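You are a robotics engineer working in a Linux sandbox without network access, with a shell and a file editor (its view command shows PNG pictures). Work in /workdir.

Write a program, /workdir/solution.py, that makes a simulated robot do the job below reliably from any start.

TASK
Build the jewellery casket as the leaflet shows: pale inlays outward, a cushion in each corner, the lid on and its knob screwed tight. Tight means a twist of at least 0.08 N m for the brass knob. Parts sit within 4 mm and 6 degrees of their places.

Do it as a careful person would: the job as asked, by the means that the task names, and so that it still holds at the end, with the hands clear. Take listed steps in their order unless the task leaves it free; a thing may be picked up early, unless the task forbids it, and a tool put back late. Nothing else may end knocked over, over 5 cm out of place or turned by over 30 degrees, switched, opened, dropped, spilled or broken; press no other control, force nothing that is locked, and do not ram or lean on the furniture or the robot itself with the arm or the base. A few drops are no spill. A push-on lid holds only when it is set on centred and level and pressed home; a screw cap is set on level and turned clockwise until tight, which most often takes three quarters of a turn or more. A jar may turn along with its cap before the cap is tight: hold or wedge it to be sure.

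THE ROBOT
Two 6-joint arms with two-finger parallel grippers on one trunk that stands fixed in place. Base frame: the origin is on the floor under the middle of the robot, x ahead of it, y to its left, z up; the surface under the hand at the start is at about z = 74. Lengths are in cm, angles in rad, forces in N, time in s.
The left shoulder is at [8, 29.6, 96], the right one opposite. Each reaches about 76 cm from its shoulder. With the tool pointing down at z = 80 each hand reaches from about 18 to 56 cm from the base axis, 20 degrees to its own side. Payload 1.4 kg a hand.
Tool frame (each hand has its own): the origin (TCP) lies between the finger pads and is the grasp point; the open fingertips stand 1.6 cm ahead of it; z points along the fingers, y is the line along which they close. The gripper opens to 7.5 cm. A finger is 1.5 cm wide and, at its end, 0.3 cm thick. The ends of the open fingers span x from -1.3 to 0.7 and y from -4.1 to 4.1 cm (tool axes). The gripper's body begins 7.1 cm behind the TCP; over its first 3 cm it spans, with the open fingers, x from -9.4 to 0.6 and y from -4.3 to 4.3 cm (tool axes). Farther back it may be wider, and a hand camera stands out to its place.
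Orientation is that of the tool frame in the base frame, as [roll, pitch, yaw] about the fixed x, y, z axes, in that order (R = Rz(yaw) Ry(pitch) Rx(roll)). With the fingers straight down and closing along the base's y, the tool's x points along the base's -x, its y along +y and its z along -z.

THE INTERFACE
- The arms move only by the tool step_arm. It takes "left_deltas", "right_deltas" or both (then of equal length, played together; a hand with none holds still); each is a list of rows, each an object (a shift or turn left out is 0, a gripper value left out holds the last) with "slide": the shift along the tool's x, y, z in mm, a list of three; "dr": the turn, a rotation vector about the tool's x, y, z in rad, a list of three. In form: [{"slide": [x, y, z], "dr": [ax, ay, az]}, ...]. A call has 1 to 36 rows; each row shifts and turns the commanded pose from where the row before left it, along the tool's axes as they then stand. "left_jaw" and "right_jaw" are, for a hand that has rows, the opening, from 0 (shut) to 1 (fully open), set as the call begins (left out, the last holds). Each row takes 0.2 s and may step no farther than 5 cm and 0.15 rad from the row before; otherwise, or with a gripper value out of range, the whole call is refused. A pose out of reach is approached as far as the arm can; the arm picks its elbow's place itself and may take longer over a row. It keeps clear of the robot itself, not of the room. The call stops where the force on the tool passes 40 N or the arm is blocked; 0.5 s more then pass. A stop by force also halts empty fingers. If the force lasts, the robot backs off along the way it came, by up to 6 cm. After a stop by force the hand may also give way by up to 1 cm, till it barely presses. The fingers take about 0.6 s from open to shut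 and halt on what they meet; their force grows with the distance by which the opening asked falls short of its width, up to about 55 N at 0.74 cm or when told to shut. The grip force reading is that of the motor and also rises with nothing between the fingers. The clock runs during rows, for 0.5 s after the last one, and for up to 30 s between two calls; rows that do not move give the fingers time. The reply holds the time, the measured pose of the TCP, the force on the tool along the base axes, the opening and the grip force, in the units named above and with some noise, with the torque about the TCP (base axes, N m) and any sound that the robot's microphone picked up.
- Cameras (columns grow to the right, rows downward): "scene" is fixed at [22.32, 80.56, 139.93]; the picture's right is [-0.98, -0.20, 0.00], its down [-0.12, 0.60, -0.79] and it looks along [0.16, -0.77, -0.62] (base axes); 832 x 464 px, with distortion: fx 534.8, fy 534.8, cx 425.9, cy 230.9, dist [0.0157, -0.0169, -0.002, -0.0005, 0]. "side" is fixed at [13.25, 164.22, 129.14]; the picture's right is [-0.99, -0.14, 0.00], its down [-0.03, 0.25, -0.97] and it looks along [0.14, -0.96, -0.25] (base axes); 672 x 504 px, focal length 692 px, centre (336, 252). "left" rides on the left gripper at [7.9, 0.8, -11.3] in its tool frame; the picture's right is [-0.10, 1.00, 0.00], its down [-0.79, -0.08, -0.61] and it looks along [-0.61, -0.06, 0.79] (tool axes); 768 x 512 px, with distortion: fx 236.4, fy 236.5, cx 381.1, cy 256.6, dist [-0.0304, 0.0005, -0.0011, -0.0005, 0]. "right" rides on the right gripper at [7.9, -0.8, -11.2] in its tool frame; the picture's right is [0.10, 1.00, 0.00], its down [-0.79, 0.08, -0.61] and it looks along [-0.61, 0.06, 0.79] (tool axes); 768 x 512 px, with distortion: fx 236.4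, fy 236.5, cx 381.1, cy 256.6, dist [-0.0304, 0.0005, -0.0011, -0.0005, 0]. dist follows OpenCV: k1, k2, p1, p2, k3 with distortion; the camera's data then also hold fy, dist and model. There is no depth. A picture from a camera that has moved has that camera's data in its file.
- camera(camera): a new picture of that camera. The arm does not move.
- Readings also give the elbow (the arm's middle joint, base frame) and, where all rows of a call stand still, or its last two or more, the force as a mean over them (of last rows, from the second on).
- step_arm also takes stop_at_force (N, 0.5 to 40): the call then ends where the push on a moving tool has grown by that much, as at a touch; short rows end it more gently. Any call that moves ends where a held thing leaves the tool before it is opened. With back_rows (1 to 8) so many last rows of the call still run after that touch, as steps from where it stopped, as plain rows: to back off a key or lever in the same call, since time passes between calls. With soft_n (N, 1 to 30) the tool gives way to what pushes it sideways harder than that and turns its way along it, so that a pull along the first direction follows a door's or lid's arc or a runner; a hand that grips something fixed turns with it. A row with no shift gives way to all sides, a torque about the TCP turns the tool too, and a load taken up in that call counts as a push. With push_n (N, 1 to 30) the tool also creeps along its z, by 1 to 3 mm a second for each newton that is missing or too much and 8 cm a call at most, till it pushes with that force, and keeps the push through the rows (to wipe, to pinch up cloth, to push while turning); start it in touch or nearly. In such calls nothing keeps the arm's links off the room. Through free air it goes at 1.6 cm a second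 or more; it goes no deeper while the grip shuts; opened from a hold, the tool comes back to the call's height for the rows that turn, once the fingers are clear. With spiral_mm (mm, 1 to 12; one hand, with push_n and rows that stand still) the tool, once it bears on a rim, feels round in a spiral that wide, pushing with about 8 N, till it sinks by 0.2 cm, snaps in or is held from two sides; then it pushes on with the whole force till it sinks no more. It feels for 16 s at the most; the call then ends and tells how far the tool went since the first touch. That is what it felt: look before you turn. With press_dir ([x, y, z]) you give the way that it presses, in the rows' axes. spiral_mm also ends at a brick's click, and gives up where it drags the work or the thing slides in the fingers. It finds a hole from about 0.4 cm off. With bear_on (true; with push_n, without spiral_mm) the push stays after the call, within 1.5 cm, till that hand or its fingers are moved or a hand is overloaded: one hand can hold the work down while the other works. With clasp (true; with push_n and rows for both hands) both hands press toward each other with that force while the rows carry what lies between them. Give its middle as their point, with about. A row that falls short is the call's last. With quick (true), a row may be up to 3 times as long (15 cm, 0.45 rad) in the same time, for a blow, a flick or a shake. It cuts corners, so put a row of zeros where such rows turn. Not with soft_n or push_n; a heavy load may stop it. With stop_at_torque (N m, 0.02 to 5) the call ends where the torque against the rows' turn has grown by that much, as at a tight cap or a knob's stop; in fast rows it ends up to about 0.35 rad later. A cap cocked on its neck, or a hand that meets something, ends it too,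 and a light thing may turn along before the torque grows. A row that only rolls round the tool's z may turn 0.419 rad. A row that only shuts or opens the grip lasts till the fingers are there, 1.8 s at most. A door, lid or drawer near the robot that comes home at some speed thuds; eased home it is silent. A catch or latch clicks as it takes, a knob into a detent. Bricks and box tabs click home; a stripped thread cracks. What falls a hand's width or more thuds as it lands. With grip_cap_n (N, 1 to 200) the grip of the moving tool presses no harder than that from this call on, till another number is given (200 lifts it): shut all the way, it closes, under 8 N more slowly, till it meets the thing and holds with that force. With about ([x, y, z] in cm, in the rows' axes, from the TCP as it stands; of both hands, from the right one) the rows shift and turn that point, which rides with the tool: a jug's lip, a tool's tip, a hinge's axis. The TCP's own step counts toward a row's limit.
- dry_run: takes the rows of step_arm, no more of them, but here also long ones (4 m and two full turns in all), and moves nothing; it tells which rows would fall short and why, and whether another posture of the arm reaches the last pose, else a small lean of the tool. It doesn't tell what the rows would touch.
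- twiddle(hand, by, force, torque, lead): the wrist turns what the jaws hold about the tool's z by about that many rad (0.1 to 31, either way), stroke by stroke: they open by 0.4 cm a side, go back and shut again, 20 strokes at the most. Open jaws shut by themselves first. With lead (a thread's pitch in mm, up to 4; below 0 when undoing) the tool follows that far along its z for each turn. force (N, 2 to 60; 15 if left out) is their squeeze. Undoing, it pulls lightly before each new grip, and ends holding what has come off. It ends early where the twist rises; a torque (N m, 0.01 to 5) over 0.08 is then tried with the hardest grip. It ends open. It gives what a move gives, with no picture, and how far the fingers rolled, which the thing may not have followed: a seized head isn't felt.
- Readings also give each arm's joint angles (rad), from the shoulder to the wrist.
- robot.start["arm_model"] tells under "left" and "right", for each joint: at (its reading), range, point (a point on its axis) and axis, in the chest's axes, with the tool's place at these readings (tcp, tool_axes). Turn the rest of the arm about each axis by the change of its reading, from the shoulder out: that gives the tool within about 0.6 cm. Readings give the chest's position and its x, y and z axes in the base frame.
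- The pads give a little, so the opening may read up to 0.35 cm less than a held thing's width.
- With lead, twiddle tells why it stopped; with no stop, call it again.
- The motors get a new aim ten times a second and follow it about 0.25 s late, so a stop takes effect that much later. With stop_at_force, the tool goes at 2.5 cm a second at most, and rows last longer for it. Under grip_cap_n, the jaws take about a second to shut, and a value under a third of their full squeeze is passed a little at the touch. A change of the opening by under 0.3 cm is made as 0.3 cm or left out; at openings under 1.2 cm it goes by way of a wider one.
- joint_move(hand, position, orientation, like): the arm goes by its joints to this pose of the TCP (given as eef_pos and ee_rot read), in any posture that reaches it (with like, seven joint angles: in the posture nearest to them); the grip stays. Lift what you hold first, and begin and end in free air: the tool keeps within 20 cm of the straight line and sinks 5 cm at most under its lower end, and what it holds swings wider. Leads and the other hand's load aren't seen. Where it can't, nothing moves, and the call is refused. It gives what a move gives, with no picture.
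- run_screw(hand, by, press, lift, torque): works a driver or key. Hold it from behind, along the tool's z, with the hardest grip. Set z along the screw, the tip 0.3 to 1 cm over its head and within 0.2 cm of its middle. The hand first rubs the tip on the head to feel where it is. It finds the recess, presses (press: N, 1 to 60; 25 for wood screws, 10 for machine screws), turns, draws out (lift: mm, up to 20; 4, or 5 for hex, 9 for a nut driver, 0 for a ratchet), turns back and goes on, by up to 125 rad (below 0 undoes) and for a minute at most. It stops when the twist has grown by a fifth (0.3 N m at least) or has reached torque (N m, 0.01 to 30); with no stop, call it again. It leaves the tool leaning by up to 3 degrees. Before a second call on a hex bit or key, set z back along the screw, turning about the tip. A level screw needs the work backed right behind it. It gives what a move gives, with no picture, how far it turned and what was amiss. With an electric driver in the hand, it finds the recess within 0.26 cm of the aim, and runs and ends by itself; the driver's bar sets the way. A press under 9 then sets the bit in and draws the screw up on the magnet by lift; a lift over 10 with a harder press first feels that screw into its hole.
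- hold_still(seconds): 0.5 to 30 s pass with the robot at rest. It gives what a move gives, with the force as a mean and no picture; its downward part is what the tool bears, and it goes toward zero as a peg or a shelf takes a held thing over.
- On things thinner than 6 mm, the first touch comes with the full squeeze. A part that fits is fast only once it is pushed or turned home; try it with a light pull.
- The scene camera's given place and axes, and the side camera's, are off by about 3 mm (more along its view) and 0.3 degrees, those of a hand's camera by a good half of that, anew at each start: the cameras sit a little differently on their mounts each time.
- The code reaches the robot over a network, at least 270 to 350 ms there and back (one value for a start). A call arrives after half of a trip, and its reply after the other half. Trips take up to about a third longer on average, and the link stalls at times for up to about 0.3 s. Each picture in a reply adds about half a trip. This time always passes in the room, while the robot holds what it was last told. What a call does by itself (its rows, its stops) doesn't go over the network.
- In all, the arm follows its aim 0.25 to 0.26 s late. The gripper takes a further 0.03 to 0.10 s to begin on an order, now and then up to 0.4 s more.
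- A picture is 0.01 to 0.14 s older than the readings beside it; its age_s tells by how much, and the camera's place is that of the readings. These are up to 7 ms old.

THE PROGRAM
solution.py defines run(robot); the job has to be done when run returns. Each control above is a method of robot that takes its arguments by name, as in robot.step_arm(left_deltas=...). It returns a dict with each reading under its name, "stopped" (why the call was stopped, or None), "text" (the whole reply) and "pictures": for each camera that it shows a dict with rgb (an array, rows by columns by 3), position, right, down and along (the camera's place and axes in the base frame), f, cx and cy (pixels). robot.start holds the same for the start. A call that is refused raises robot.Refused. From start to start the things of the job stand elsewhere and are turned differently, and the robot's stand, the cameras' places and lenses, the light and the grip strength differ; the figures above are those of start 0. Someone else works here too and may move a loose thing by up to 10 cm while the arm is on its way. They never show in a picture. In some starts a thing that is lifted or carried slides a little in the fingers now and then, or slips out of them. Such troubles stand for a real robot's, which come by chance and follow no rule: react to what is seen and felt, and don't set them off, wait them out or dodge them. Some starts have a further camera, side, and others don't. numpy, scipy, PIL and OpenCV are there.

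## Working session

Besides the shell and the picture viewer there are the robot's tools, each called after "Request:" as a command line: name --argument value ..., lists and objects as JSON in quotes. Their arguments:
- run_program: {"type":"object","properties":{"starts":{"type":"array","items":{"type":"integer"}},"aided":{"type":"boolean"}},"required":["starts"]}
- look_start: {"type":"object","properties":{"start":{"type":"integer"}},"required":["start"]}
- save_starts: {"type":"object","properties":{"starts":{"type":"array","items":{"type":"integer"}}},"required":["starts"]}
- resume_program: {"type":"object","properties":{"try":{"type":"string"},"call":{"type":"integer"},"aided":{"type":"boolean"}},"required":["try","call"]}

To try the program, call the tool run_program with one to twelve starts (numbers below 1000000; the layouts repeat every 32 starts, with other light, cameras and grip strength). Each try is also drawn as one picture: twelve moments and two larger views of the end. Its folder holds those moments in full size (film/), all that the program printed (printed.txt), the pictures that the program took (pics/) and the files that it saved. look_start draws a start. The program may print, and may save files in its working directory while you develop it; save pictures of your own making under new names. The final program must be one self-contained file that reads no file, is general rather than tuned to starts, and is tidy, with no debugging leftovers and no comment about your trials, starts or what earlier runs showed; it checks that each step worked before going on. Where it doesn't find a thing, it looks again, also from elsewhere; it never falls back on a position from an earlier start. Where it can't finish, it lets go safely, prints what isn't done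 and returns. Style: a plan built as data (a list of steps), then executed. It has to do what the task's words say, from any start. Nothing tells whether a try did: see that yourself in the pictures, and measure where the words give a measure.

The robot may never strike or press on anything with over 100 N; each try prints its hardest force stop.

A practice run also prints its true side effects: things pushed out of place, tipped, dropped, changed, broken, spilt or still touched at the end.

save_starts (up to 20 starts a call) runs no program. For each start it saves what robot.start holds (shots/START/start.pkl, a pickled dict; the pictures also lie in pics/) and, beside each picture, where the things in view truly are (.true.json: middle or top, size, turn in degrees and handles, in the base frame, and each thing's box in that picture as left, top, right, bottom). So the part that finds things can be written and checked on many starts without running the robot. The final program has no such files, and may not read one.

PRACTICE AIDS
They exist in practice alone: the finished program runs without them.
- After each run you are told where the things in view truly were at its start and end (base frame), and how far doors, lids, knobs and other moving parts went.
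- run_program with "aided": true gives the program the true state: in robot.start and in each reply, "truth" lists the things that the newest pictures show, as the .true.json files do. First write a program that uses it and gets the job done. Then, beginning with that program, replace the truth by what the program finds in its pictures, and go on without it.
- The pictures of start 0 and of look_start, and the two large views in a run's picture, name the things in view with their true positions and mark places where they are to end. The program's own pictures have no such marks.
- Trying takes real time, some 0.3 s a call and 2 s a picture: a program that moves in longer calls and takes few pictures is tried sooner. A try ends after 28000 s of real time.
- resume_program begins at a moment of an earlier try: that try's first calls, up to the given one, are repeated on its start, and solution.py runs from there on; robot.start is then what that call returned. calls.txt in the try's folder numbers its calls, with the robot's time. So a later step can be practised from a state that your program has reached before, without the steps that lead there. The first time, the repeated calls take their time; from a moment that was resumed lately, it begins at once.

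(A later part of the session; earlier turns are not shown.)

```bash
cd /workdir; cat src/plan.py
```

```text
from dataclasses import dataclass, replace
from scipy.optimize import linear_sum_assignment
from hand import *

# ---------------------------------------------------------------- the kinds of parts


@dataclass
class Kind:
    """How one kind of part is held and where it goes."""
    shape: Shape
    seats: list       # its places in the bench frame
    turns: int        # in how many ways, turned about z, it sits alike
    pinches: list     # tool poses in its own frame
    width: float      # between the fingers
    opening: float    # of the fingers as they come and go
    gates: list       # height above the seat at which it enters, the parts that take it there, and where
    force: float = 200
    thin: bool = False

    def fits(self, gap):
        """Whether fingers that stand so far apart can be holding it."""
        return max(0.8 * self.width - 0.25, 0.15) < gap < self.width + 0.6


def pinches(places, yaws, pitches, pad=(0, 0, 1.0)):
    """Tool poses that bring a point of the pads to those places, leant about the closing line."""
    return [frame(place, downward(yaw * DEG, pitch * DEG)) @ frame(-np.array(pad))
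            for place in places for yaw in yaws for pitch in pitches]


def both_ways(*angles):
    return [sense * angle for sense in (-1, 1) for angle in angles]


def board(shape, seats, turns, offsets, depth, host, *more_gates):
    """A panel or divider: pinched by its faces near the top and let down into grooves at both ends."""
    thick, long, tall = shape.bounds[1]
    return Kind(shape, [frame((x, y, FLOOR_Z), rz(yaw * DEG)) for x, y, yaw in seats], turns,
                pinches([(0, y, tall - depth) for y in offsets], (-90, 90), range(-30, 41, 10)), 2 * thick,
                2 * thick + 1.6, [(PANEL_TALL, host, [(0, -long), (0, long)]), *more_gates], thin=True)


PAD = frame(1.0 * Z)
SQUARE, ROUND = range(0, 360, 90), range(0, 360, 30)
BY_THE_KNOB = pinches([1.85 * Z], ROUND, range(0, 41, 10), (0, 0, 1.1))
KINDS = {
    'post': Kind(POST, [frame((a * HOLE_X, b * HOLE_Y, FLOOR_Z - TENON_TALL), rz(k * np.pi / 2))
                        for k, (a, b) in enumerate(CORNERS)], 1,
                 pinches([(POST_TALL - 2.2) * Z], SQUARE, range(-30, 41, 5))
                 + pinches([(POST_TALL - 1.6) * Z], SQUARE, both_ways(45, 50, 55, 60, *range(65, 136, 10)), (0, 0, 1.45))
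                 + pinches([(POST_TALL - 1.3) * Z], SQUARE, (-30, -15), (0.7, 0, 1.3))
                 + pinches([3.6 * Z], SQUARE, both_ways(90), (0, 0, 2.0))
                 + pinches([2.5 * Z], SQUARE, both_ways(*range(100, 131, 5)), (0, 0, 1.45)),
                 2 * POST_HALF, 3.3, [(TENON_TALL, None, [])]),
    'long panel': board(LONG_PANEL, [(HOLE_X, 0, 180), (-HOLE_X, 0, 0)], 1, (-4, 0, 4), 1.3, 'post'),
    'short panel': board(SHORT_PANEL, [(0, -HOLE_Y, 90), (0, HOLE_Y, -90)], 1, (-2, 0, 2), 1.3, 'post'),
    'long divider': board(LONG_DIVIDER, [(0, 0, 0)], 2, (-4.4, 0, 4.4), 0.9, 'short panel'),
    'cross divider': board(CROSS_DIVIDER, [(0, -SLOT_Y, 90), (0, SLOT_Y, 90)], 2, (-2.6, -1.5, 1.5, 2.6), 0.8,
                           'long panel', (DIVIDER_TALL, 'long divider', [(0, 0)])),
    'cushion': Kind(CUSHION, [frame((a * 2.7, b * 5.22, FLOOR_Z)) for a, b in CORNERS], 4,
                    pinches([(CUSHION_TALL - 0.6) * Z], SQUARE, range(-30, 41, 10), (0, 0, 1.35))
                    + pinches([(CUSHION_TALL - 0.6) * Z], SQUARE, (-35, -20), (1.1, 0, 1.35)),
                    4.3, 6.2, [(2.9, None, [])], force=8),
    'lid': Kind(LID, [frame(LID_Z * Z)], 2,
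                [H for pitch in range(0, 41, 5) for H in
                 pinches([(LID_TOP + 0.1 + 0.004 * pitch) * Z], ROUND, [pitch], (min(0.025 * pitch, 0.5), 0, 1.6))],
                0.44, 2.0, [(LID_PLUG, 'post', [(a * HOLE_X, b * HOLE_Y) for a, b in CORNERS])]),
    'knob': Kind(KNOB, [frame((LID_Z + LID_TOP) * Z)], 12,
                 BY_THE_KNOB + pinches([1.8 * Z], (0, 180), both_ways(45, 50, 55, 60, 70, 80, 90), (0, 0, 1.1)),
                 2.4, 3.8, [(STUD_TOP - LID_TOP, 'lid', [(0, 0)])], force=20),
}
KINDS['lid with knob'] = replace(KINDS['lid'], pinches=[frame(LID_TOP * Z) @ H for H in BY_THE_KNOB],
                                 width=2.4, opening=3.8, force=25)
# How a fallen post is taken that lies too far off and too much askew to be taken by its sides.
ENDWISE = replace(KINDS['post'], width=POST_TALL, opening=7.5, force=20,
                  pinches=[frame(POST_TALL / 2 * Z, rz(angle * DEG) @ rx(np.pi / 2)) @ H for angle in SQUARE
                           for H in pinches([0 * Z], (0, 180), range(0, 46, 5), (0.1, 0, 1.35))])


def kind_of(body):
    return ENDWISE if body.endwise else KINDS[body.name]


# ---------------------------------------------------------------- choosing hand, pinch and place

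# Where the casket's base is best worked on, and the point of the bench frame that the mat's weight bears on.
WORK_PLACE, MAT_MIDDLE = (46, 4), (-3, 1, 0)


@dataclass
class Move:
    """A hand takes a body by a pinch to a target: a seat if final, else a spot to take it anew from."""
    hand: Hand
    body: Body
    pinch: np.ndarray
    target: np.ndarray
    final: bool


def strain(hand, T, gap=6.6):
    """How near to its limits the arm is with the tool at T; infinite beyond them."""
    q = hand.joints_for(T, np.zeros(6), 2)
    spare = np.minimum(q - hand.chain.limits[:, 0], hand.chain.limits[:, 1] - q)
    spare[2] = q[2] - 0.33
    distance = body_distance(hand.chain.forward(q), gap) if spare.min() > 0.07 else 0
    return ((0.12 / spare) ** 2).sum() + max(0, 2.5 - distance) ** 2 if distance > 0.15 else np.inf


def leant(hand, T, pivot, angle):
    """A board at T, leant toward the arm about the line along it through a point of its own."""
    away = np.sign(T[:2, 0] @ (T[:2, 3] - hand.chain.base[:2]))
    return T @ frame(pivot, ry(-away * angle)) @ frame(-pivot)


def stance(hand, kind, T, pinch, heights, pivot):
    """The least lean at which the hand has the part so high above T, and the strain at it."""
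    for lean in np.arange(0, 29 if kind.thin else 1, 2) * DEG:
        tool = leant(hand, T, pivot, lean) @ pinch
        if hand.chain.inverse(tool)[2] > -0.4:
            total = strain(hand, shifted(tool, max(heights) * Z), kind.opening + 0.6)
            if total < (2.2 if kind.thin else 12):
                return lean, total + strain(hand, shifted(tool, min(heights) * Z), kind.opening + 0.6)
    return 0, np.inf


def skewed(T, pinch, angle):
    """The pose into which closing fingers turn a part at T if they come turned by that angle about the vertical."""
    pad = (T @ pinch @ PAD)[:3, 3]
    return frame(pad, rz(angle)) @ frame(-pad) @ T


def ratings(hands, body, T, final=False, skew=0):
    """For each hand and pinch, how awkward it is to hold the body at T."""
    world, kind = hands[0].world, kind_of(body)
    others, own, wide = world.cloud(T[:3, 3], [body]), apply(T, body.shape.P), kind.opening + 2 * abs(skew)
    heights = (kind.gates[0][0] * (body.name == 'cushion'), kind.gates[0][0] + 0.8) if final else (0, 1.5)
    costs = np.full((len(hands), len(kind.pinches)), np.inf)
    for j, pinch in enumerate(kind.pinches):
        if (T @ pinch)[2, 2] > (-0.74 if final and body.name == 'knob' else -0.45):
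            continue
        pose = skewed(T, pinch, skew)
        tool = shifted(pose @ pinch, (heights[0] + 0.7 * (heights[0] > 0)) * Z)
        for i, hand in enumerate(hands):
            lean, cost = stance(hand, kind, pose, pinch, heights, np.zeros(3) if final else pinch[:3, 3])
            if final and body.name == 'knob':
                cost += strain(hand, T @ frame(R=rz(-45 * DEG)) @ pinch)
            costs[i, j] = cost + lean / DEG * (0.8 if final else 0.3)
        if np.isfinite(costs[:, j]).any():
            room, above = world.room(tool, kind.width, wide - 0.7 * final, others)
            room = min(room, world.room(tool, wide, wide, own)[0] + 0.2 * (body.name != 'cushion'))
            aside = np.hypot(*(pinch @ PAD)[:2, 3]) * (0.15 * kind.thin + 1.5 * (body.name in STREWN))
            looking_away = ramp(tool[:2, 0] @ (world.S[:2, 3] - tool[:2, 3]), 0, 20)
            costs[:, j] += (6 * (1 + tool[2, 2]) + aside + 1.5 * looking_away + (0.5 / room) ** 2
                            if room > 0.15 and above > 0.1 else np.inf)
    return costs


def picking_costs(hands, body, endwise=False):
    """The ratings for taking a part as it lies; a strewn one is taken askew if it cannot well be taken squarely."""
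    best, body.endwise = None, endwise
    for skew in np.array((0, -12, 12, -24, 24, -36, 36) if body.name in STREWN and not endwise else (0,)) * DEG:
        costs = ratings(hands, body, body.T, skew=skew) + 8 * abs(skew)
        for hand, barred in body.barred:
            costs[hands.index(hand), [pinch is barred for pinch in kind_of(body).pinches]] = np.inf
        if best is None or costs.min() < best.min():
            best, body.skew = costs, skew
        if best.min() < 9:
            break
    return best


def free_spots(world, body, rests, count=3):
    """Poses on bare felt, apart from each other, where a part can be set down in one of the given ways."""
    cell, cloud = 0.5, apply(inv(world.S), world.cloud(world.S[:3, 3], [body], 60))
    xs, ys = np.arange(MAT_X[0], MAT_X[1], cell), np.arange(-MAT_Y, MAT_Y, cell)
    free = np.pad(np.ones((len(xs) - 2, len(ys) - 2), np.uint8), 1)
    for x, y, z in cloud[cloud[:, 2] > MAT_Z + 0.3]:
        cv2.circle(free, (round((y - ys[0]) / cell), round((x - xs[0]) / cell)), round(0.25 * (z - MAT_Z) / cell), 0, -1)
    for b in (b for b in world.bodies if b is not body and b.name in ('lid', 'bench')):
        half = (7.2, 9.6) if b.name == 'bench' else b.shape.bounds[1, :2]
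        corners = apply(inv(world.S) @ b.T, np.c_[np.array(CORNERS) * half, np.zeros(4)])
        cv2.fillConvexPoly(free, np.round((corners[:, 1::-1] - (ys[0], xs[0])) / cell).astype(np.int32), 0)
    clear = np.pad(cell * cv2.distanceTransform(free, cv2.DIST_L2, 5), 40)
    P, poses = apply(world.S, grid(xs, ys, (MAT_Z,))).reshape(len(xs), len(ys), 3), []
    for rest in rests:
        cells = np.unique(np.round(apply(rest, body.shape.P)[:, :2] / cell).astype(int) + 40, axis=0)
        room = np.min([clear[i:i + len(xs), j:j + len(ys)] for i, j in cells], 0)
        worth = np.where(room > 1.1, np.minimum(room, 3.5), -99) - 0.06 * np.hypot(P[..., 0] - 38, P[..., 1])
        for _ in range(count):
            if worth.max() > -50:
                spot = P[np.unravel_index(worth.argmax(), worth.shape)]
                poses.append(frame(spot, world.S[:3, :3]) @ rest)
                worth[np.linalg.norm(P - spot, axis=2) < 9] = -99
    return poses


def standing_spots(world, body):
    """Upright poses on bare felt; a toppled knob is stood on the lid, where there is room for the leaning hand."""
    if body.name == 'knob' and fallen(body) and world.fitted('lid'):
        return [world.S @ frame((0, y, LID_Z + LID_TOP), rz(yaw * DEG)) for y in (-4.5, 4.5) for yaw in ROUND]
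    turn = 360 // min(KINDS[body.name].turns, 4)
    return free_spots(world, body, [frame(R=rz(yaw * DEG)) for yaw in range(0, turn, 45)])


def lying_spots(world, body):
    """Poses of a fallen part on bare felt with the same face up."""
    roll = max(SQUARE, key=lambda angle: (body.T[:3, :3] @ rz(-angle * DEG))[2] @ -X)
    return free_spots(world, body, [lying(body.shape, 0 * Z, yaw * DEG, 0, roll * DEG) for yaw in ROUND])


def cheapest(hands, body, targets, totals, final=False):
    """The move that costs least by a table of targets, hands and pinches; None if none is possible."""
    if not np.isfinite(totals).any():
        return None
    k, i, j = np.unravel_index(np.argmin(totals), np.shape(totals))
    return Move(hands[i], body, kind_of(body).pinches[j], targets[k], final)


def detour(hands, body, picking, placing):
    """The first leg of the best way to a seat by way of new holds on spots that were not tried yet, or None."""
    world, goals = hands[0].world, [(costs, 0) for costs in placing]
    for spots in (standing_spots, lying_spots)[:1 + fallen(body)]:
        poses = [T for T in spots(world, body) if all(np.any(np.array(apart(T, old)) > (1.5, 0.2)) for old in body.stops)]
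        stops = [ratings(hands, body, T) for T in poses]
        for _ in range(2):
            rests = [min((costs + goal).min() + rest for goal, rest in goals) + 5 for costs in stops]
            goals += zip(stops, rests)
        move = cheapest(hands, body, poses, [picking + costs + rest for costs, rest in zip(stops, rests)])
        if move:
            return move
    if body.name == 'post' and fallen(body):
        picking = picking_costs(hands, body, endwise=True)
        return cheapest(hands, body, poses, [picking + ratings(hands, body, T) + rest for T, rest in zip(poses, rests)])
    return None


def free_seats(world, name):
    """The seats of that kind that are still empty, the farthest first."""
    seats = [world.S @ seat for seat in KINDS[name].seats]
    return sorted((T for T in seats if all(apart(T, b.seat)[0] > 1 for b in world.fitted(name))), key=lambda T: -T[0, 3])


def choose(hands, bodies):
    """The next move for one of these parts of a kind, or None if none can be brought nearer its seat."""
    if not bodies:
        return None
    world, name = hands[0].world, bodies[0].name
    turns = [frame(R=rz(2 * np.pi * k / KINDS[name].turns)) for k in range(KINDS[name].turns)]
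    seats = [[T @ turn for turn in turns] for T in free_seats(world, name)]
    picking = np.array([picking_costs(hands, body) for body in bodies])
    placing = np.array([[ratings(hands, bodies[0], T, True) for T in turned_ways] for turned_ways in seats])
    totals = placing[:, None] + picking[None, :, None]
    leaning = [name == 'cushion' and not flat_level(world.S, b.middle()) for b in bodies]
    best = np.where(leaning, np.inf, totals.min((2, 3, 4)))
    stuck = np.isinf(picking).all((1, 2))
    pairs = zip(*linear_sum_assignment(np.minimum(best, 25) + 25 * stuck))
    for s, b in sorted(pairs, key=lambda pair: best[pair] < 25 or upright(bodies[pair[1]].T)):
        note('choose', name, s, b, best)  # dev
        if best[s, b] < 25:
            return cheapest(hands, bodies[b], seats[s], totals[s, b], True)
        move = (fallen(bodies[b]) or not stuck[b]) and detour(hands, bodies[b], picking[b], placing[s])
        if move:
            return move
    return None


def shelve(hands, body):
    """A move that stands the part on bare felt, or None."""
    return detour(hands, body, picking_costs(hands, body), [0])


def working_shift(world):
    """How far the mat has still to be slid for all on it to be in easy reach, and to leave room for all behind it."""
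    x, y, _ = world.S[:3, 3]
    behind = any(fallen(post) and post.middle()[0] > x + MAT_X[1] for post in world.loose('post'))
    nearer = x - WORK_PLACE[0] + 3 * behind
    if nearer < -4.5:
        return 2.8 * X
    return np.array([-nearer, np.clip(WORK_PLACE[1] - y, 0.4 * nearer, 1.2 * nearer), 0]) * (nearer > 2.5)


def in_the_way(world, shift):
    """The loose parts that the mat would shove or drag off the table as it slides by that much."""
    def swept(body):
        x, y, _ = apply(inv(world.S) @ body.T, body.shape.P).T
        return shift[0] < 0 and (x.min() < MAT_X[0] + 6 or y.max() > MAT_Y - 1) or shift[0] > 0 and x.max() > MAT_X[1]

    return [b for b in world.parts() if not world.rides(b) and swept(b)]


def best_haul(hands, shift):
    """The hand, and its pose on the holed strip, that slides the mat by that much most easily and most squarely."""
    world, options = hands[0].world, []
    cloud = world.cloud(apply(world.S, STRIP_X * X), [world.bench], 30)
    places = [(STRIP_X, y, STRIP_Z - 0.35) for y in np.arange(-7.5, 9.1, 1.5)]
    for pinch in pinches(places, (-90, 90), range(-20, 21, 10)):
        T = world.S @ pinch
        room, above = world.room(T, 2.8, 4.4, cloud)
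        askew = np.cross(T[:3, 3] - apply(world.S, MAT_MIDDLE), unit(shift))[2]
        if room > 0.25 and above > 0.1:
            options += [(sum(strain(hand, shifted(T, d)) for d in (0 * Z, 3 * Z, shift, shift + 3 * Z)) / 2
                         + (askew / 4) ** 2 + (0.6 / room) ** 2 + 12 * (1 + T[2, 2]), hand, T) for hand in hands]
    cost, hand, T = min(options, key=lambda option: option[0], default=(np.inf, None, None))
    note('haul', cost, hand and hand.side, hand and apply(inv(world.S), T[:3, 3]), hand and T[:3, 0], shift)  # dev
    if np.isinf(cost):
        raise Trouble('no hand can get hold of the mat')
    return hand, T
```

```bash
cd /workdir; cat src/arm.py; cat src/room.py
```

```text
from contextlib import suppress
from geom import *

# ---------------------------------------------------------------- the arms

# How far each joint's command leads its reading while it turns up, and while it turns down (rad).
LEAD_UP = np.array([0.008, 0.023, 0.0135, 0.0115, 0.0115, 0.014])
LEAD_DOWN = np.array([-0.008, -0.031, -0.018, -0.012, -0.011, -0.014])
STIFFNESS = np.array([8000, 8000, 8000, 1000, 1000, 1000])
BACKLASH = np.array([0.0033, 0.001, 0.001, 0.001, 0.003, 0.0015])
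PLAY = BACKLASH * (1, 0, 0, 0, 1, 1)
# The joints that are nudged; a jolt of the command turns each by a share of what it has beyond its bite.
LIGHT = np.array([0, 3, 4, 5])
BITE, JOLT_SHARE = np.array([0.018, 0.018, 0.021, 0.015]), np.array([0.48, 0.42, 0.36, 0.42])


class Chain:
    """Closed-form kinematics of one arm: swing, shoulder, elbow, wrist pitch, wrist lean and roll."""

    def __init__(self, model, chest):
        points, axes = np.array(model['point']) + chest, np.array(model['axis'])
        tool = frame(np.array(model['tcp']) + chest, np.array(model['tool_axes']).T)
        wrist = points[5] + axes[5] * ((points[6] - points[5]) @ axes[5])
        self.base = np.r_[points[0, :2], points[1, 2]]
        self.offset = np.linalg.norm((points[1] - points[0])[:2])
        self.links = np.linalg.norm(np.diff([points[1], points[3], points[4], wrist], axis=0), axis=1)
        self.wrist = apply(inv(tool), wrist)
        self.q0, self.at = self.inverse(tool), np.delete(model['at'], 2)
        self.sign = np.sign((self.joints(self.q0)[1] * np.delete(axes, 2, 0)).sum(1))
        span = np.delete(model['range'], 2, 0) - self.at[:, None]
        self.limits = np.sort(self.q0[:, None] + self.sign[:, None] * span, 1)

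    def joints(self, q):
        """A point on each joint's axis, those axes, and the tool's pose."""
        swing, pitch = rz(q[0]), np.cumsum(q[1:4])
        steps = np.stack([self.links * np.sin(pitch), np.zeros(3), self.links * np.cos(pitch)], 1)
        points = self.base + np.cumsum(np.vstack([self.offset * X, steps]), 0) @ swing.T
        hand = swing @ ry(pitch[2] - np.pi)
        R = hand @ rx(q[4]) @ DOWN @ rz(q[5])
        return (np.vstack([self.base, points, points[3]]), np.array([Z, *[swing[:, 1]] * 3, hand[:, 0], R[:, 2]]),
                frame(points[3] - R @ self.wrist, R))

    def forward(self, q):
        return self.joints(q)[2]

    def jacobian(self, q, point=(0, 0, 0)):
        points, axes, T = self.joints(q)
        return np.hstack([np.cross(axes, apply(T, point) - points), axes]).T

    def inverse(self, T):
        """Joints for a pose; beyond reach the elbow's angle comes out negative."""
        wrist = apply(T, self.wrist) - self.base
        swing = np.arctan2(wrist[1], wrist[0])
        M = rz(-swing) @ T[:3, :3]
        pitch, lean = np.arctan2(M[0, 2], M[2, 2]) % (2 * np.pi), np.arcsin(np.clip(M[1, 2], -1, 1))
        upper, fore, last = self.links
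        out = np.hypot(*wrist[:2]) - self.offset - last * np.sin(pitch)
        up = wrist[2] - last * np.cos(pitch)
        bend = (out * out + up * up - upper ** 2 - fore ** 2) / (2 * upper * fore)
        elbow = np.arccos(max(bend, -1)) if bend <= 1 else -np.sqrt(2 * (bend - 1))
        shoulder = np.arctan2(out, up) - np.arctan2(fore * np.sin(elbow), upper + fore * np.cos(elbow))
        roll = heading((ry(pitch - np.pi) @ rx(lean) @ DOWN).T @ M)
        return np.array([swing, shoulder, elbow, pitch - shoulder - elbow, lean, roll])


class Calibration:
    """Learns from the hand's camera where the tool truly is for given joint readings."""

    # Joint offsets, tool shift, stand shift, backlash, sag, stand tilt, joint gains.
    SIGMA = np.repeat([0.05, 1.0, 0.7, 0.001, 0.01, 0.005, 0.01], [6, 3, 3, 6, 5, 2, 6])
    WEIGHT = np.repeat([12., 250.], 3)
    TYPICAL = np.array([0, 0.8, 1.3, 1.0, 0, 0])

    def __init__(self, chain):
        self.chain, self.theta = chain, np.zeros(len(self.SIGMA))
        self.sights, self.latest = [], None

    def features(self, q, slack):
        J, T, pitch = self.chain.jacobian(q), self.chain.forward(q), np.sin(np.cumsum(q[1:4]))
        ahead, aside, _ = T[:3, 2] @ rz(q[0])
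        sag = J[:, [1, 1, 2, 3, 4]] * (pitch[0], pitch[1], pitch[1], 0.3 * pitch[2] + 0.7 * ahead, aside)
        T = twisted(T, -J @ (slack * PLAY))
        return T, np.hstack([J, np.vstack([T[:3, :3], np.zeros((3, 3))]), np.eye(6)[:, :3], J * slack, sag,
                             np.eye(6)[:, 3:5], J * (q - self.TYPICAL)]) * self.SIGMA

    def tool(self, q, slack):
        T, F = self.features(q, slack)
        error = F @ self.theta
        if self.latest is not None:
            where, rest = self.latest
            distance, angle = apart(where, T)
            error = error + rest * np.exp(-(distance / 12) ** 2 - (angle / 0.5) ** 2)
        return twisted(T, error)

    def learn(self, q, slack, true):
        T, F = self.features(q, slack)
        error = twist(T, true)
        self.sights = [s for s in self.sights if (np.array(apart(s[0], T)) > (1.0, 0.1)).any()]
        self.sights.append((T, F * self.WEIGHT[:, None], error * self.WEIGHT))
        A, y = np.vstack([s[1] for s in self.sights]), np.concatenate([s[2] for s in self.sights])
        self.theta = np.linalg.solve(A.T @ A + np.eye(A.shape[1]), A.T @ y)
        self.latest = T, error - F @ self.theta


class Arm:
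    """One arm: keeps track of its command and moves the tool by its true pose."""

    def __init__(self, robot, side):
        self.robot, self.side = robot, side
        self.chain = Chain(robot.start['arm_model'][side], np.array(robot.start['chest position']))
        self.calibration = Calibration(self.chain)
        self.q, self.slack, self.load = self.chain.q0, np.zeros(6), np.zeros(3)
        self.take(robot.start)
        self.command, self.aim, self.astray = self.q, self.chain.forward(self.q), False

    def take(self, reply):
        """Reads a reply: the position is steady, the angles are not, so the two are blended."""
        side, self.reply = self.side, reply
        self.read = frame(reply[side + '_eef_pos'], Rotation.from_euler('xyz', reply[side + '_ee_rot']).as_matrix())
        chain = self.chain
        q = chain.q0 + chain.sign * (np.delete(reply[side + '_joint angles'], 2) - chain.at)
        weight = np.repeat([1 / 0.006, 1 / 0.001], 3)
        A = np.vstack([chain.jacobian(q) * weight[:, None], np.eye(6) / 0.001])
        miss = np.r_[twist(chain.forward(q), self.read) * weight, np.zeros(6)]
        self.turn_to(q + np.linalg.lstsq(A, miss, rcond=None)[0])
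        self.gap, self.squeeze = reply[side + '_finger_gap'], reply[side + '_finger_force']
        self.force = np.array(reply[side + '_contact_force'])

    def turn_to(self, q):
        self.q, self.slack = q, np.clip(self.slack + (q - self.q) / BACKLASH, -1, 1)

    @property
    def tool(self):
        return self.calibration.tool(self.q, self.slack)

    def joints_for(self, T, slack=None, rounds=4):
        """The joint readings at which the tool truly is at T."""
        slack, q = self.slack if slack is None else slack, self.chain.inverse(T)
        for _ in range(rounds):
            q = self.chain.inverse(self.chain.forward(q) @ inv(self.calibration.tool(q, slack)) @ T)
        return q

    def effort(self, q, point, force):
        """How far the command must be ahead for a point of the tool to push with that force."""
        return force @ self.chain.jacobian(q, point)[:3] / STIFFNESS

    def lead(self, q, way):
        """How far the command must be ahead for each joint to turn that way; way 0 is at ease."""
        load = np.ones(6)
        load[1] = np.hypot(*(apply(self.chain.forward(q), self.chain.wrist) - self.chain.base)[:2]) / 45
        friction = load * ((LEAD_UP + LEAD_DOWN) + (LEAD_UP - LEAD_DOWN) * np.clip(way, -1, 1)) / 2
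        return friction + self.effort(q, (0, 0, 1.2), self.load)

    def rows(self, commands, step=4.8, turn=0.145):
        """The rows that take the tool's command through joint commands, and the pose where they leave it.

        The controller rounds each row, so the next one makes up for that.
        """
        rows, last = [], self.aim
        for q in commands:
            for T in between(last, self.chain.forward(q), step, turn):
                x = twist(np.eye(4), inv(last) @ T)
                x = np.r_[x[:3].round(2), x[3:].round(3)] * (np.abs(x).max() > 0.006 or np.abs(x[3:]).max() > 0.0006)
                rows.append({'slide': (10 * x[:3]).tolist(), 'dr': x[3:].tolist()})
                last = moved(last, x)
        return rows, last

    def permits(self, commands):
        """Whether the controller would play these commands in full."""
        rows, _ = self.rows(commands[::-1 - len(commands) // 36][::-1], 400, 7)
        return 'fall short' not in self.robot.dry_run(**{self.side + '_deltas': rows})['text']

    def send(self, commands, jaw=None, **options):
        """Plays joint commands; tells why they were cut short, if they were."""
        rows, aim = self.rows(commands)
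        if jaw is not None:
            options[self.side + '_jaw'] = float(np.clip(jaw / 7.5, 0, 1))
        for i in range(0, len(rows), 36):
            self.take(self.robot.step_arm(**{self.side + '_deltas': rows[i:i + 36]}, **options))
            if self.reply['stopped'] or 'out of reach' in self.reply['text']:
                self.command, self.aim, self.astray = self.q, self.chain.forward(self.q), True
                return self.reply['stopped'] or 'out of reach'
        self.command, self.aim = commands[-1], aim
        return None

    def rebase(self):
        """Makes the command known again, which a stop or many rows leave in doubt; to be done in free air."""
        q = self.q + self.lead(self.q, 0)
        T = self.chain.forward(q)
        with suppress(self.robot.Refused):
            self.take(self.robot.joint_move(hand=self.side, position=T[:3, 3].tolist(),
                                            orientation=Rotation.from_matrix(T[:3, :3]).as_euler('xyz').tolist(),
                                            like=self.reply[self.side + '_joint angles']))
            note('rebase', (self.q + self.lead(self.q, 0) - q) * 1e3)  # dev
            self.command, self.aim, self.astray = q, T, False
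from find import *
from arm import *

# ---------------------------------------------------------------- room for the hand

# The gripper's plate, its body, the camera and the camera's bracket, in the tool frame.
HOUSING = np.array([box((-9.4, 0.8), 5, (-10.1, -5.7))[:2], box((-8.4, 0.8), 4, (-20, -10))[:2],
                    box((5.7, 10.1), 3, (-13.5, -9.1))[:2], box((0, 8), 2, (-13, -10.5))[:2]])
# The points of the hand, beside its fingertips, that the controller keeps away from the robot's own body.
GUARDED = np.array([(9.4, 0, -11.3), (7.9, 0, -15), (-8.6, 0, -11), *grid((-9.4, 0), (-5.2, 5.2), (-4.3,))])


def hand_corners(gap):
    """The outermost points of the hand, in the tool frame."""
    fingers = [grid(s[1:3], side * (gap / 2 + s[3:]), s[:1]) for s in FINGER for side in (-1, 1)]
    return np.vstack(fingers + [grid(*bounds.T) for bounds in HOUSING])


def outside(excess):
    """Signed distance from a box, given how far points lie beyond it along each axis."""
    return np.linalg.norm(np.maximum(excess, 0), axis=-1) + np.minimum(excess.max(-1), 0)


def hand_distance(P, shut, wide):
    """How far points in the tool frame are from the hand while its gap goes from shut to wide."""
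    x, y, z = P[:, 0], np.abs(P[:, 1]), P[:, 2]
    least, most, inner, outer = (np.interp(-z, -FINGER[:, 0], column) for column in FINGER.T[1:])
    excess = np.stack([np.maximum(0.7 * (least - x), x - most), np.maximum(z - FINGER[0, 0], FINGER[-1, 0] - z),
                       np.maximum(shut / 2 + inner - y, y - wide / 2 - outer)], 1)
    housing = np.maximum(HOUSING[:, :1] - P, P - HOUSING[:, 1:])
    return np.minimum(outside(excess), 0.6 * outside(housing).min(0))


def body_distance(T, gap=6.6):
    """About how far a hand at T is from being held back by the platform or an arm's foot."""
    x, y, z = apply(T, np.vstack([GUARDED, grid((0,), (-gap / 2 - 0.2, gap / 2 + 0.2), (1.5,))])).T
    return min(outside(np.c_[x - 17.1, np.abs(y) - 46, z - 86.2]).min(),
               outside(np.c_[np.hypot(x - 6, np.abs(y) - 30) - 6.7, z - 103]).min())


class World:
    """What is known of the bench and of the things on it."""

    def __init__(self, S):
        self.S, self.bodies = S, [*kit_as_laid_out(S), Body('platform', PLATFORM, np.eye(4))]
        self.table, self.bench = self.bodies[:2]
        self.hands, self.scene, self.doubted = [], None, []

    def parts(self):
        return [b for b in self.bodies if b.name not in ('table', 'bench', 'platform', 'leaflet')]

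    def rides(self, body):
        """Whether a part stands safely on the mat."""
        x, y, _ = apply(inv(self.S), body.middle())
        lowest = apply(body.T, body.shape.P)[:, 2].min()
        return lowest > MAT_Z - 0.5 and MAT_X[0] + 0.9 < x < MAT_X[1] and abs(y) < MAT_Y - 0.3

    def move_bench(self, S):
        """Takes note that the mat has come to lie at S, with all that rides on it."""
        for body in filter(self.rides, self.parts()):
            body.T, body.barred, body.stops = S @ inv(self.S) @ body.T, [], []
            body.seat = None if body.seat is None else S @ inv(self.S) @ body.seat
        self.S = self.bench.T = S

    def loose(self, name):
        return [b for b in self.bodies if b.name == name and b.seat is None]

    def fitted(self, name):
        return [b for b in self.bodies if b.name == name and b.seat is not None]

    def ceiling(self):
        """A height at which a hand passes over all the parts that stand about."""
        parts = [b for b in self.parts() if all(b is not hand.held for hand in self.hands)]
        tops = [b.T[2, 3] + b.shape.bounds[1, 2] + 0.8 * (b.shape is LID) + 1.8 * (b.name == 'lid with knob')
                for b in parts if b.T[2, 2] > 0.5]
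        return 1.6 + max([RIM_Z] + tops)

    def cloud(self, about, without=(), within=25):
        """Points on whatever stands near a place."""
        P = np.vstack([apply(b.T, b.shape.P) for b in self.bodies if b not in without])
        return P[(np.linalg.norm(P[:, :2] - about[:2], axis=1) < within) & (P[:, 2] > TABLE_Z + 0.5)]

    def room(self, T, shut, wide, cloud):
        """The least distance of the hand from things as it comes straight down to T, and from the ground."""
        corners = apply(T, hand_corners(wide))
        lo, hi = corners.min(0) - 1.2, corners.max(0) + 1.2
        cloud = cloud[(cloud > lo).all(1) & (cloud[:, :2] < hi[:2]).all(1)]
        P = np.vstack([apply(inv(T), cloud[cloud[:, 2] - lift > lo[2]] - lift * Z) for lift in (0, 1.2, 2.4, 3.6, 5)])
        return hand_distance(P, shut, wide).min(initial=1.2), (corners[:, 2] - ground(self.S, corners)).min()
```

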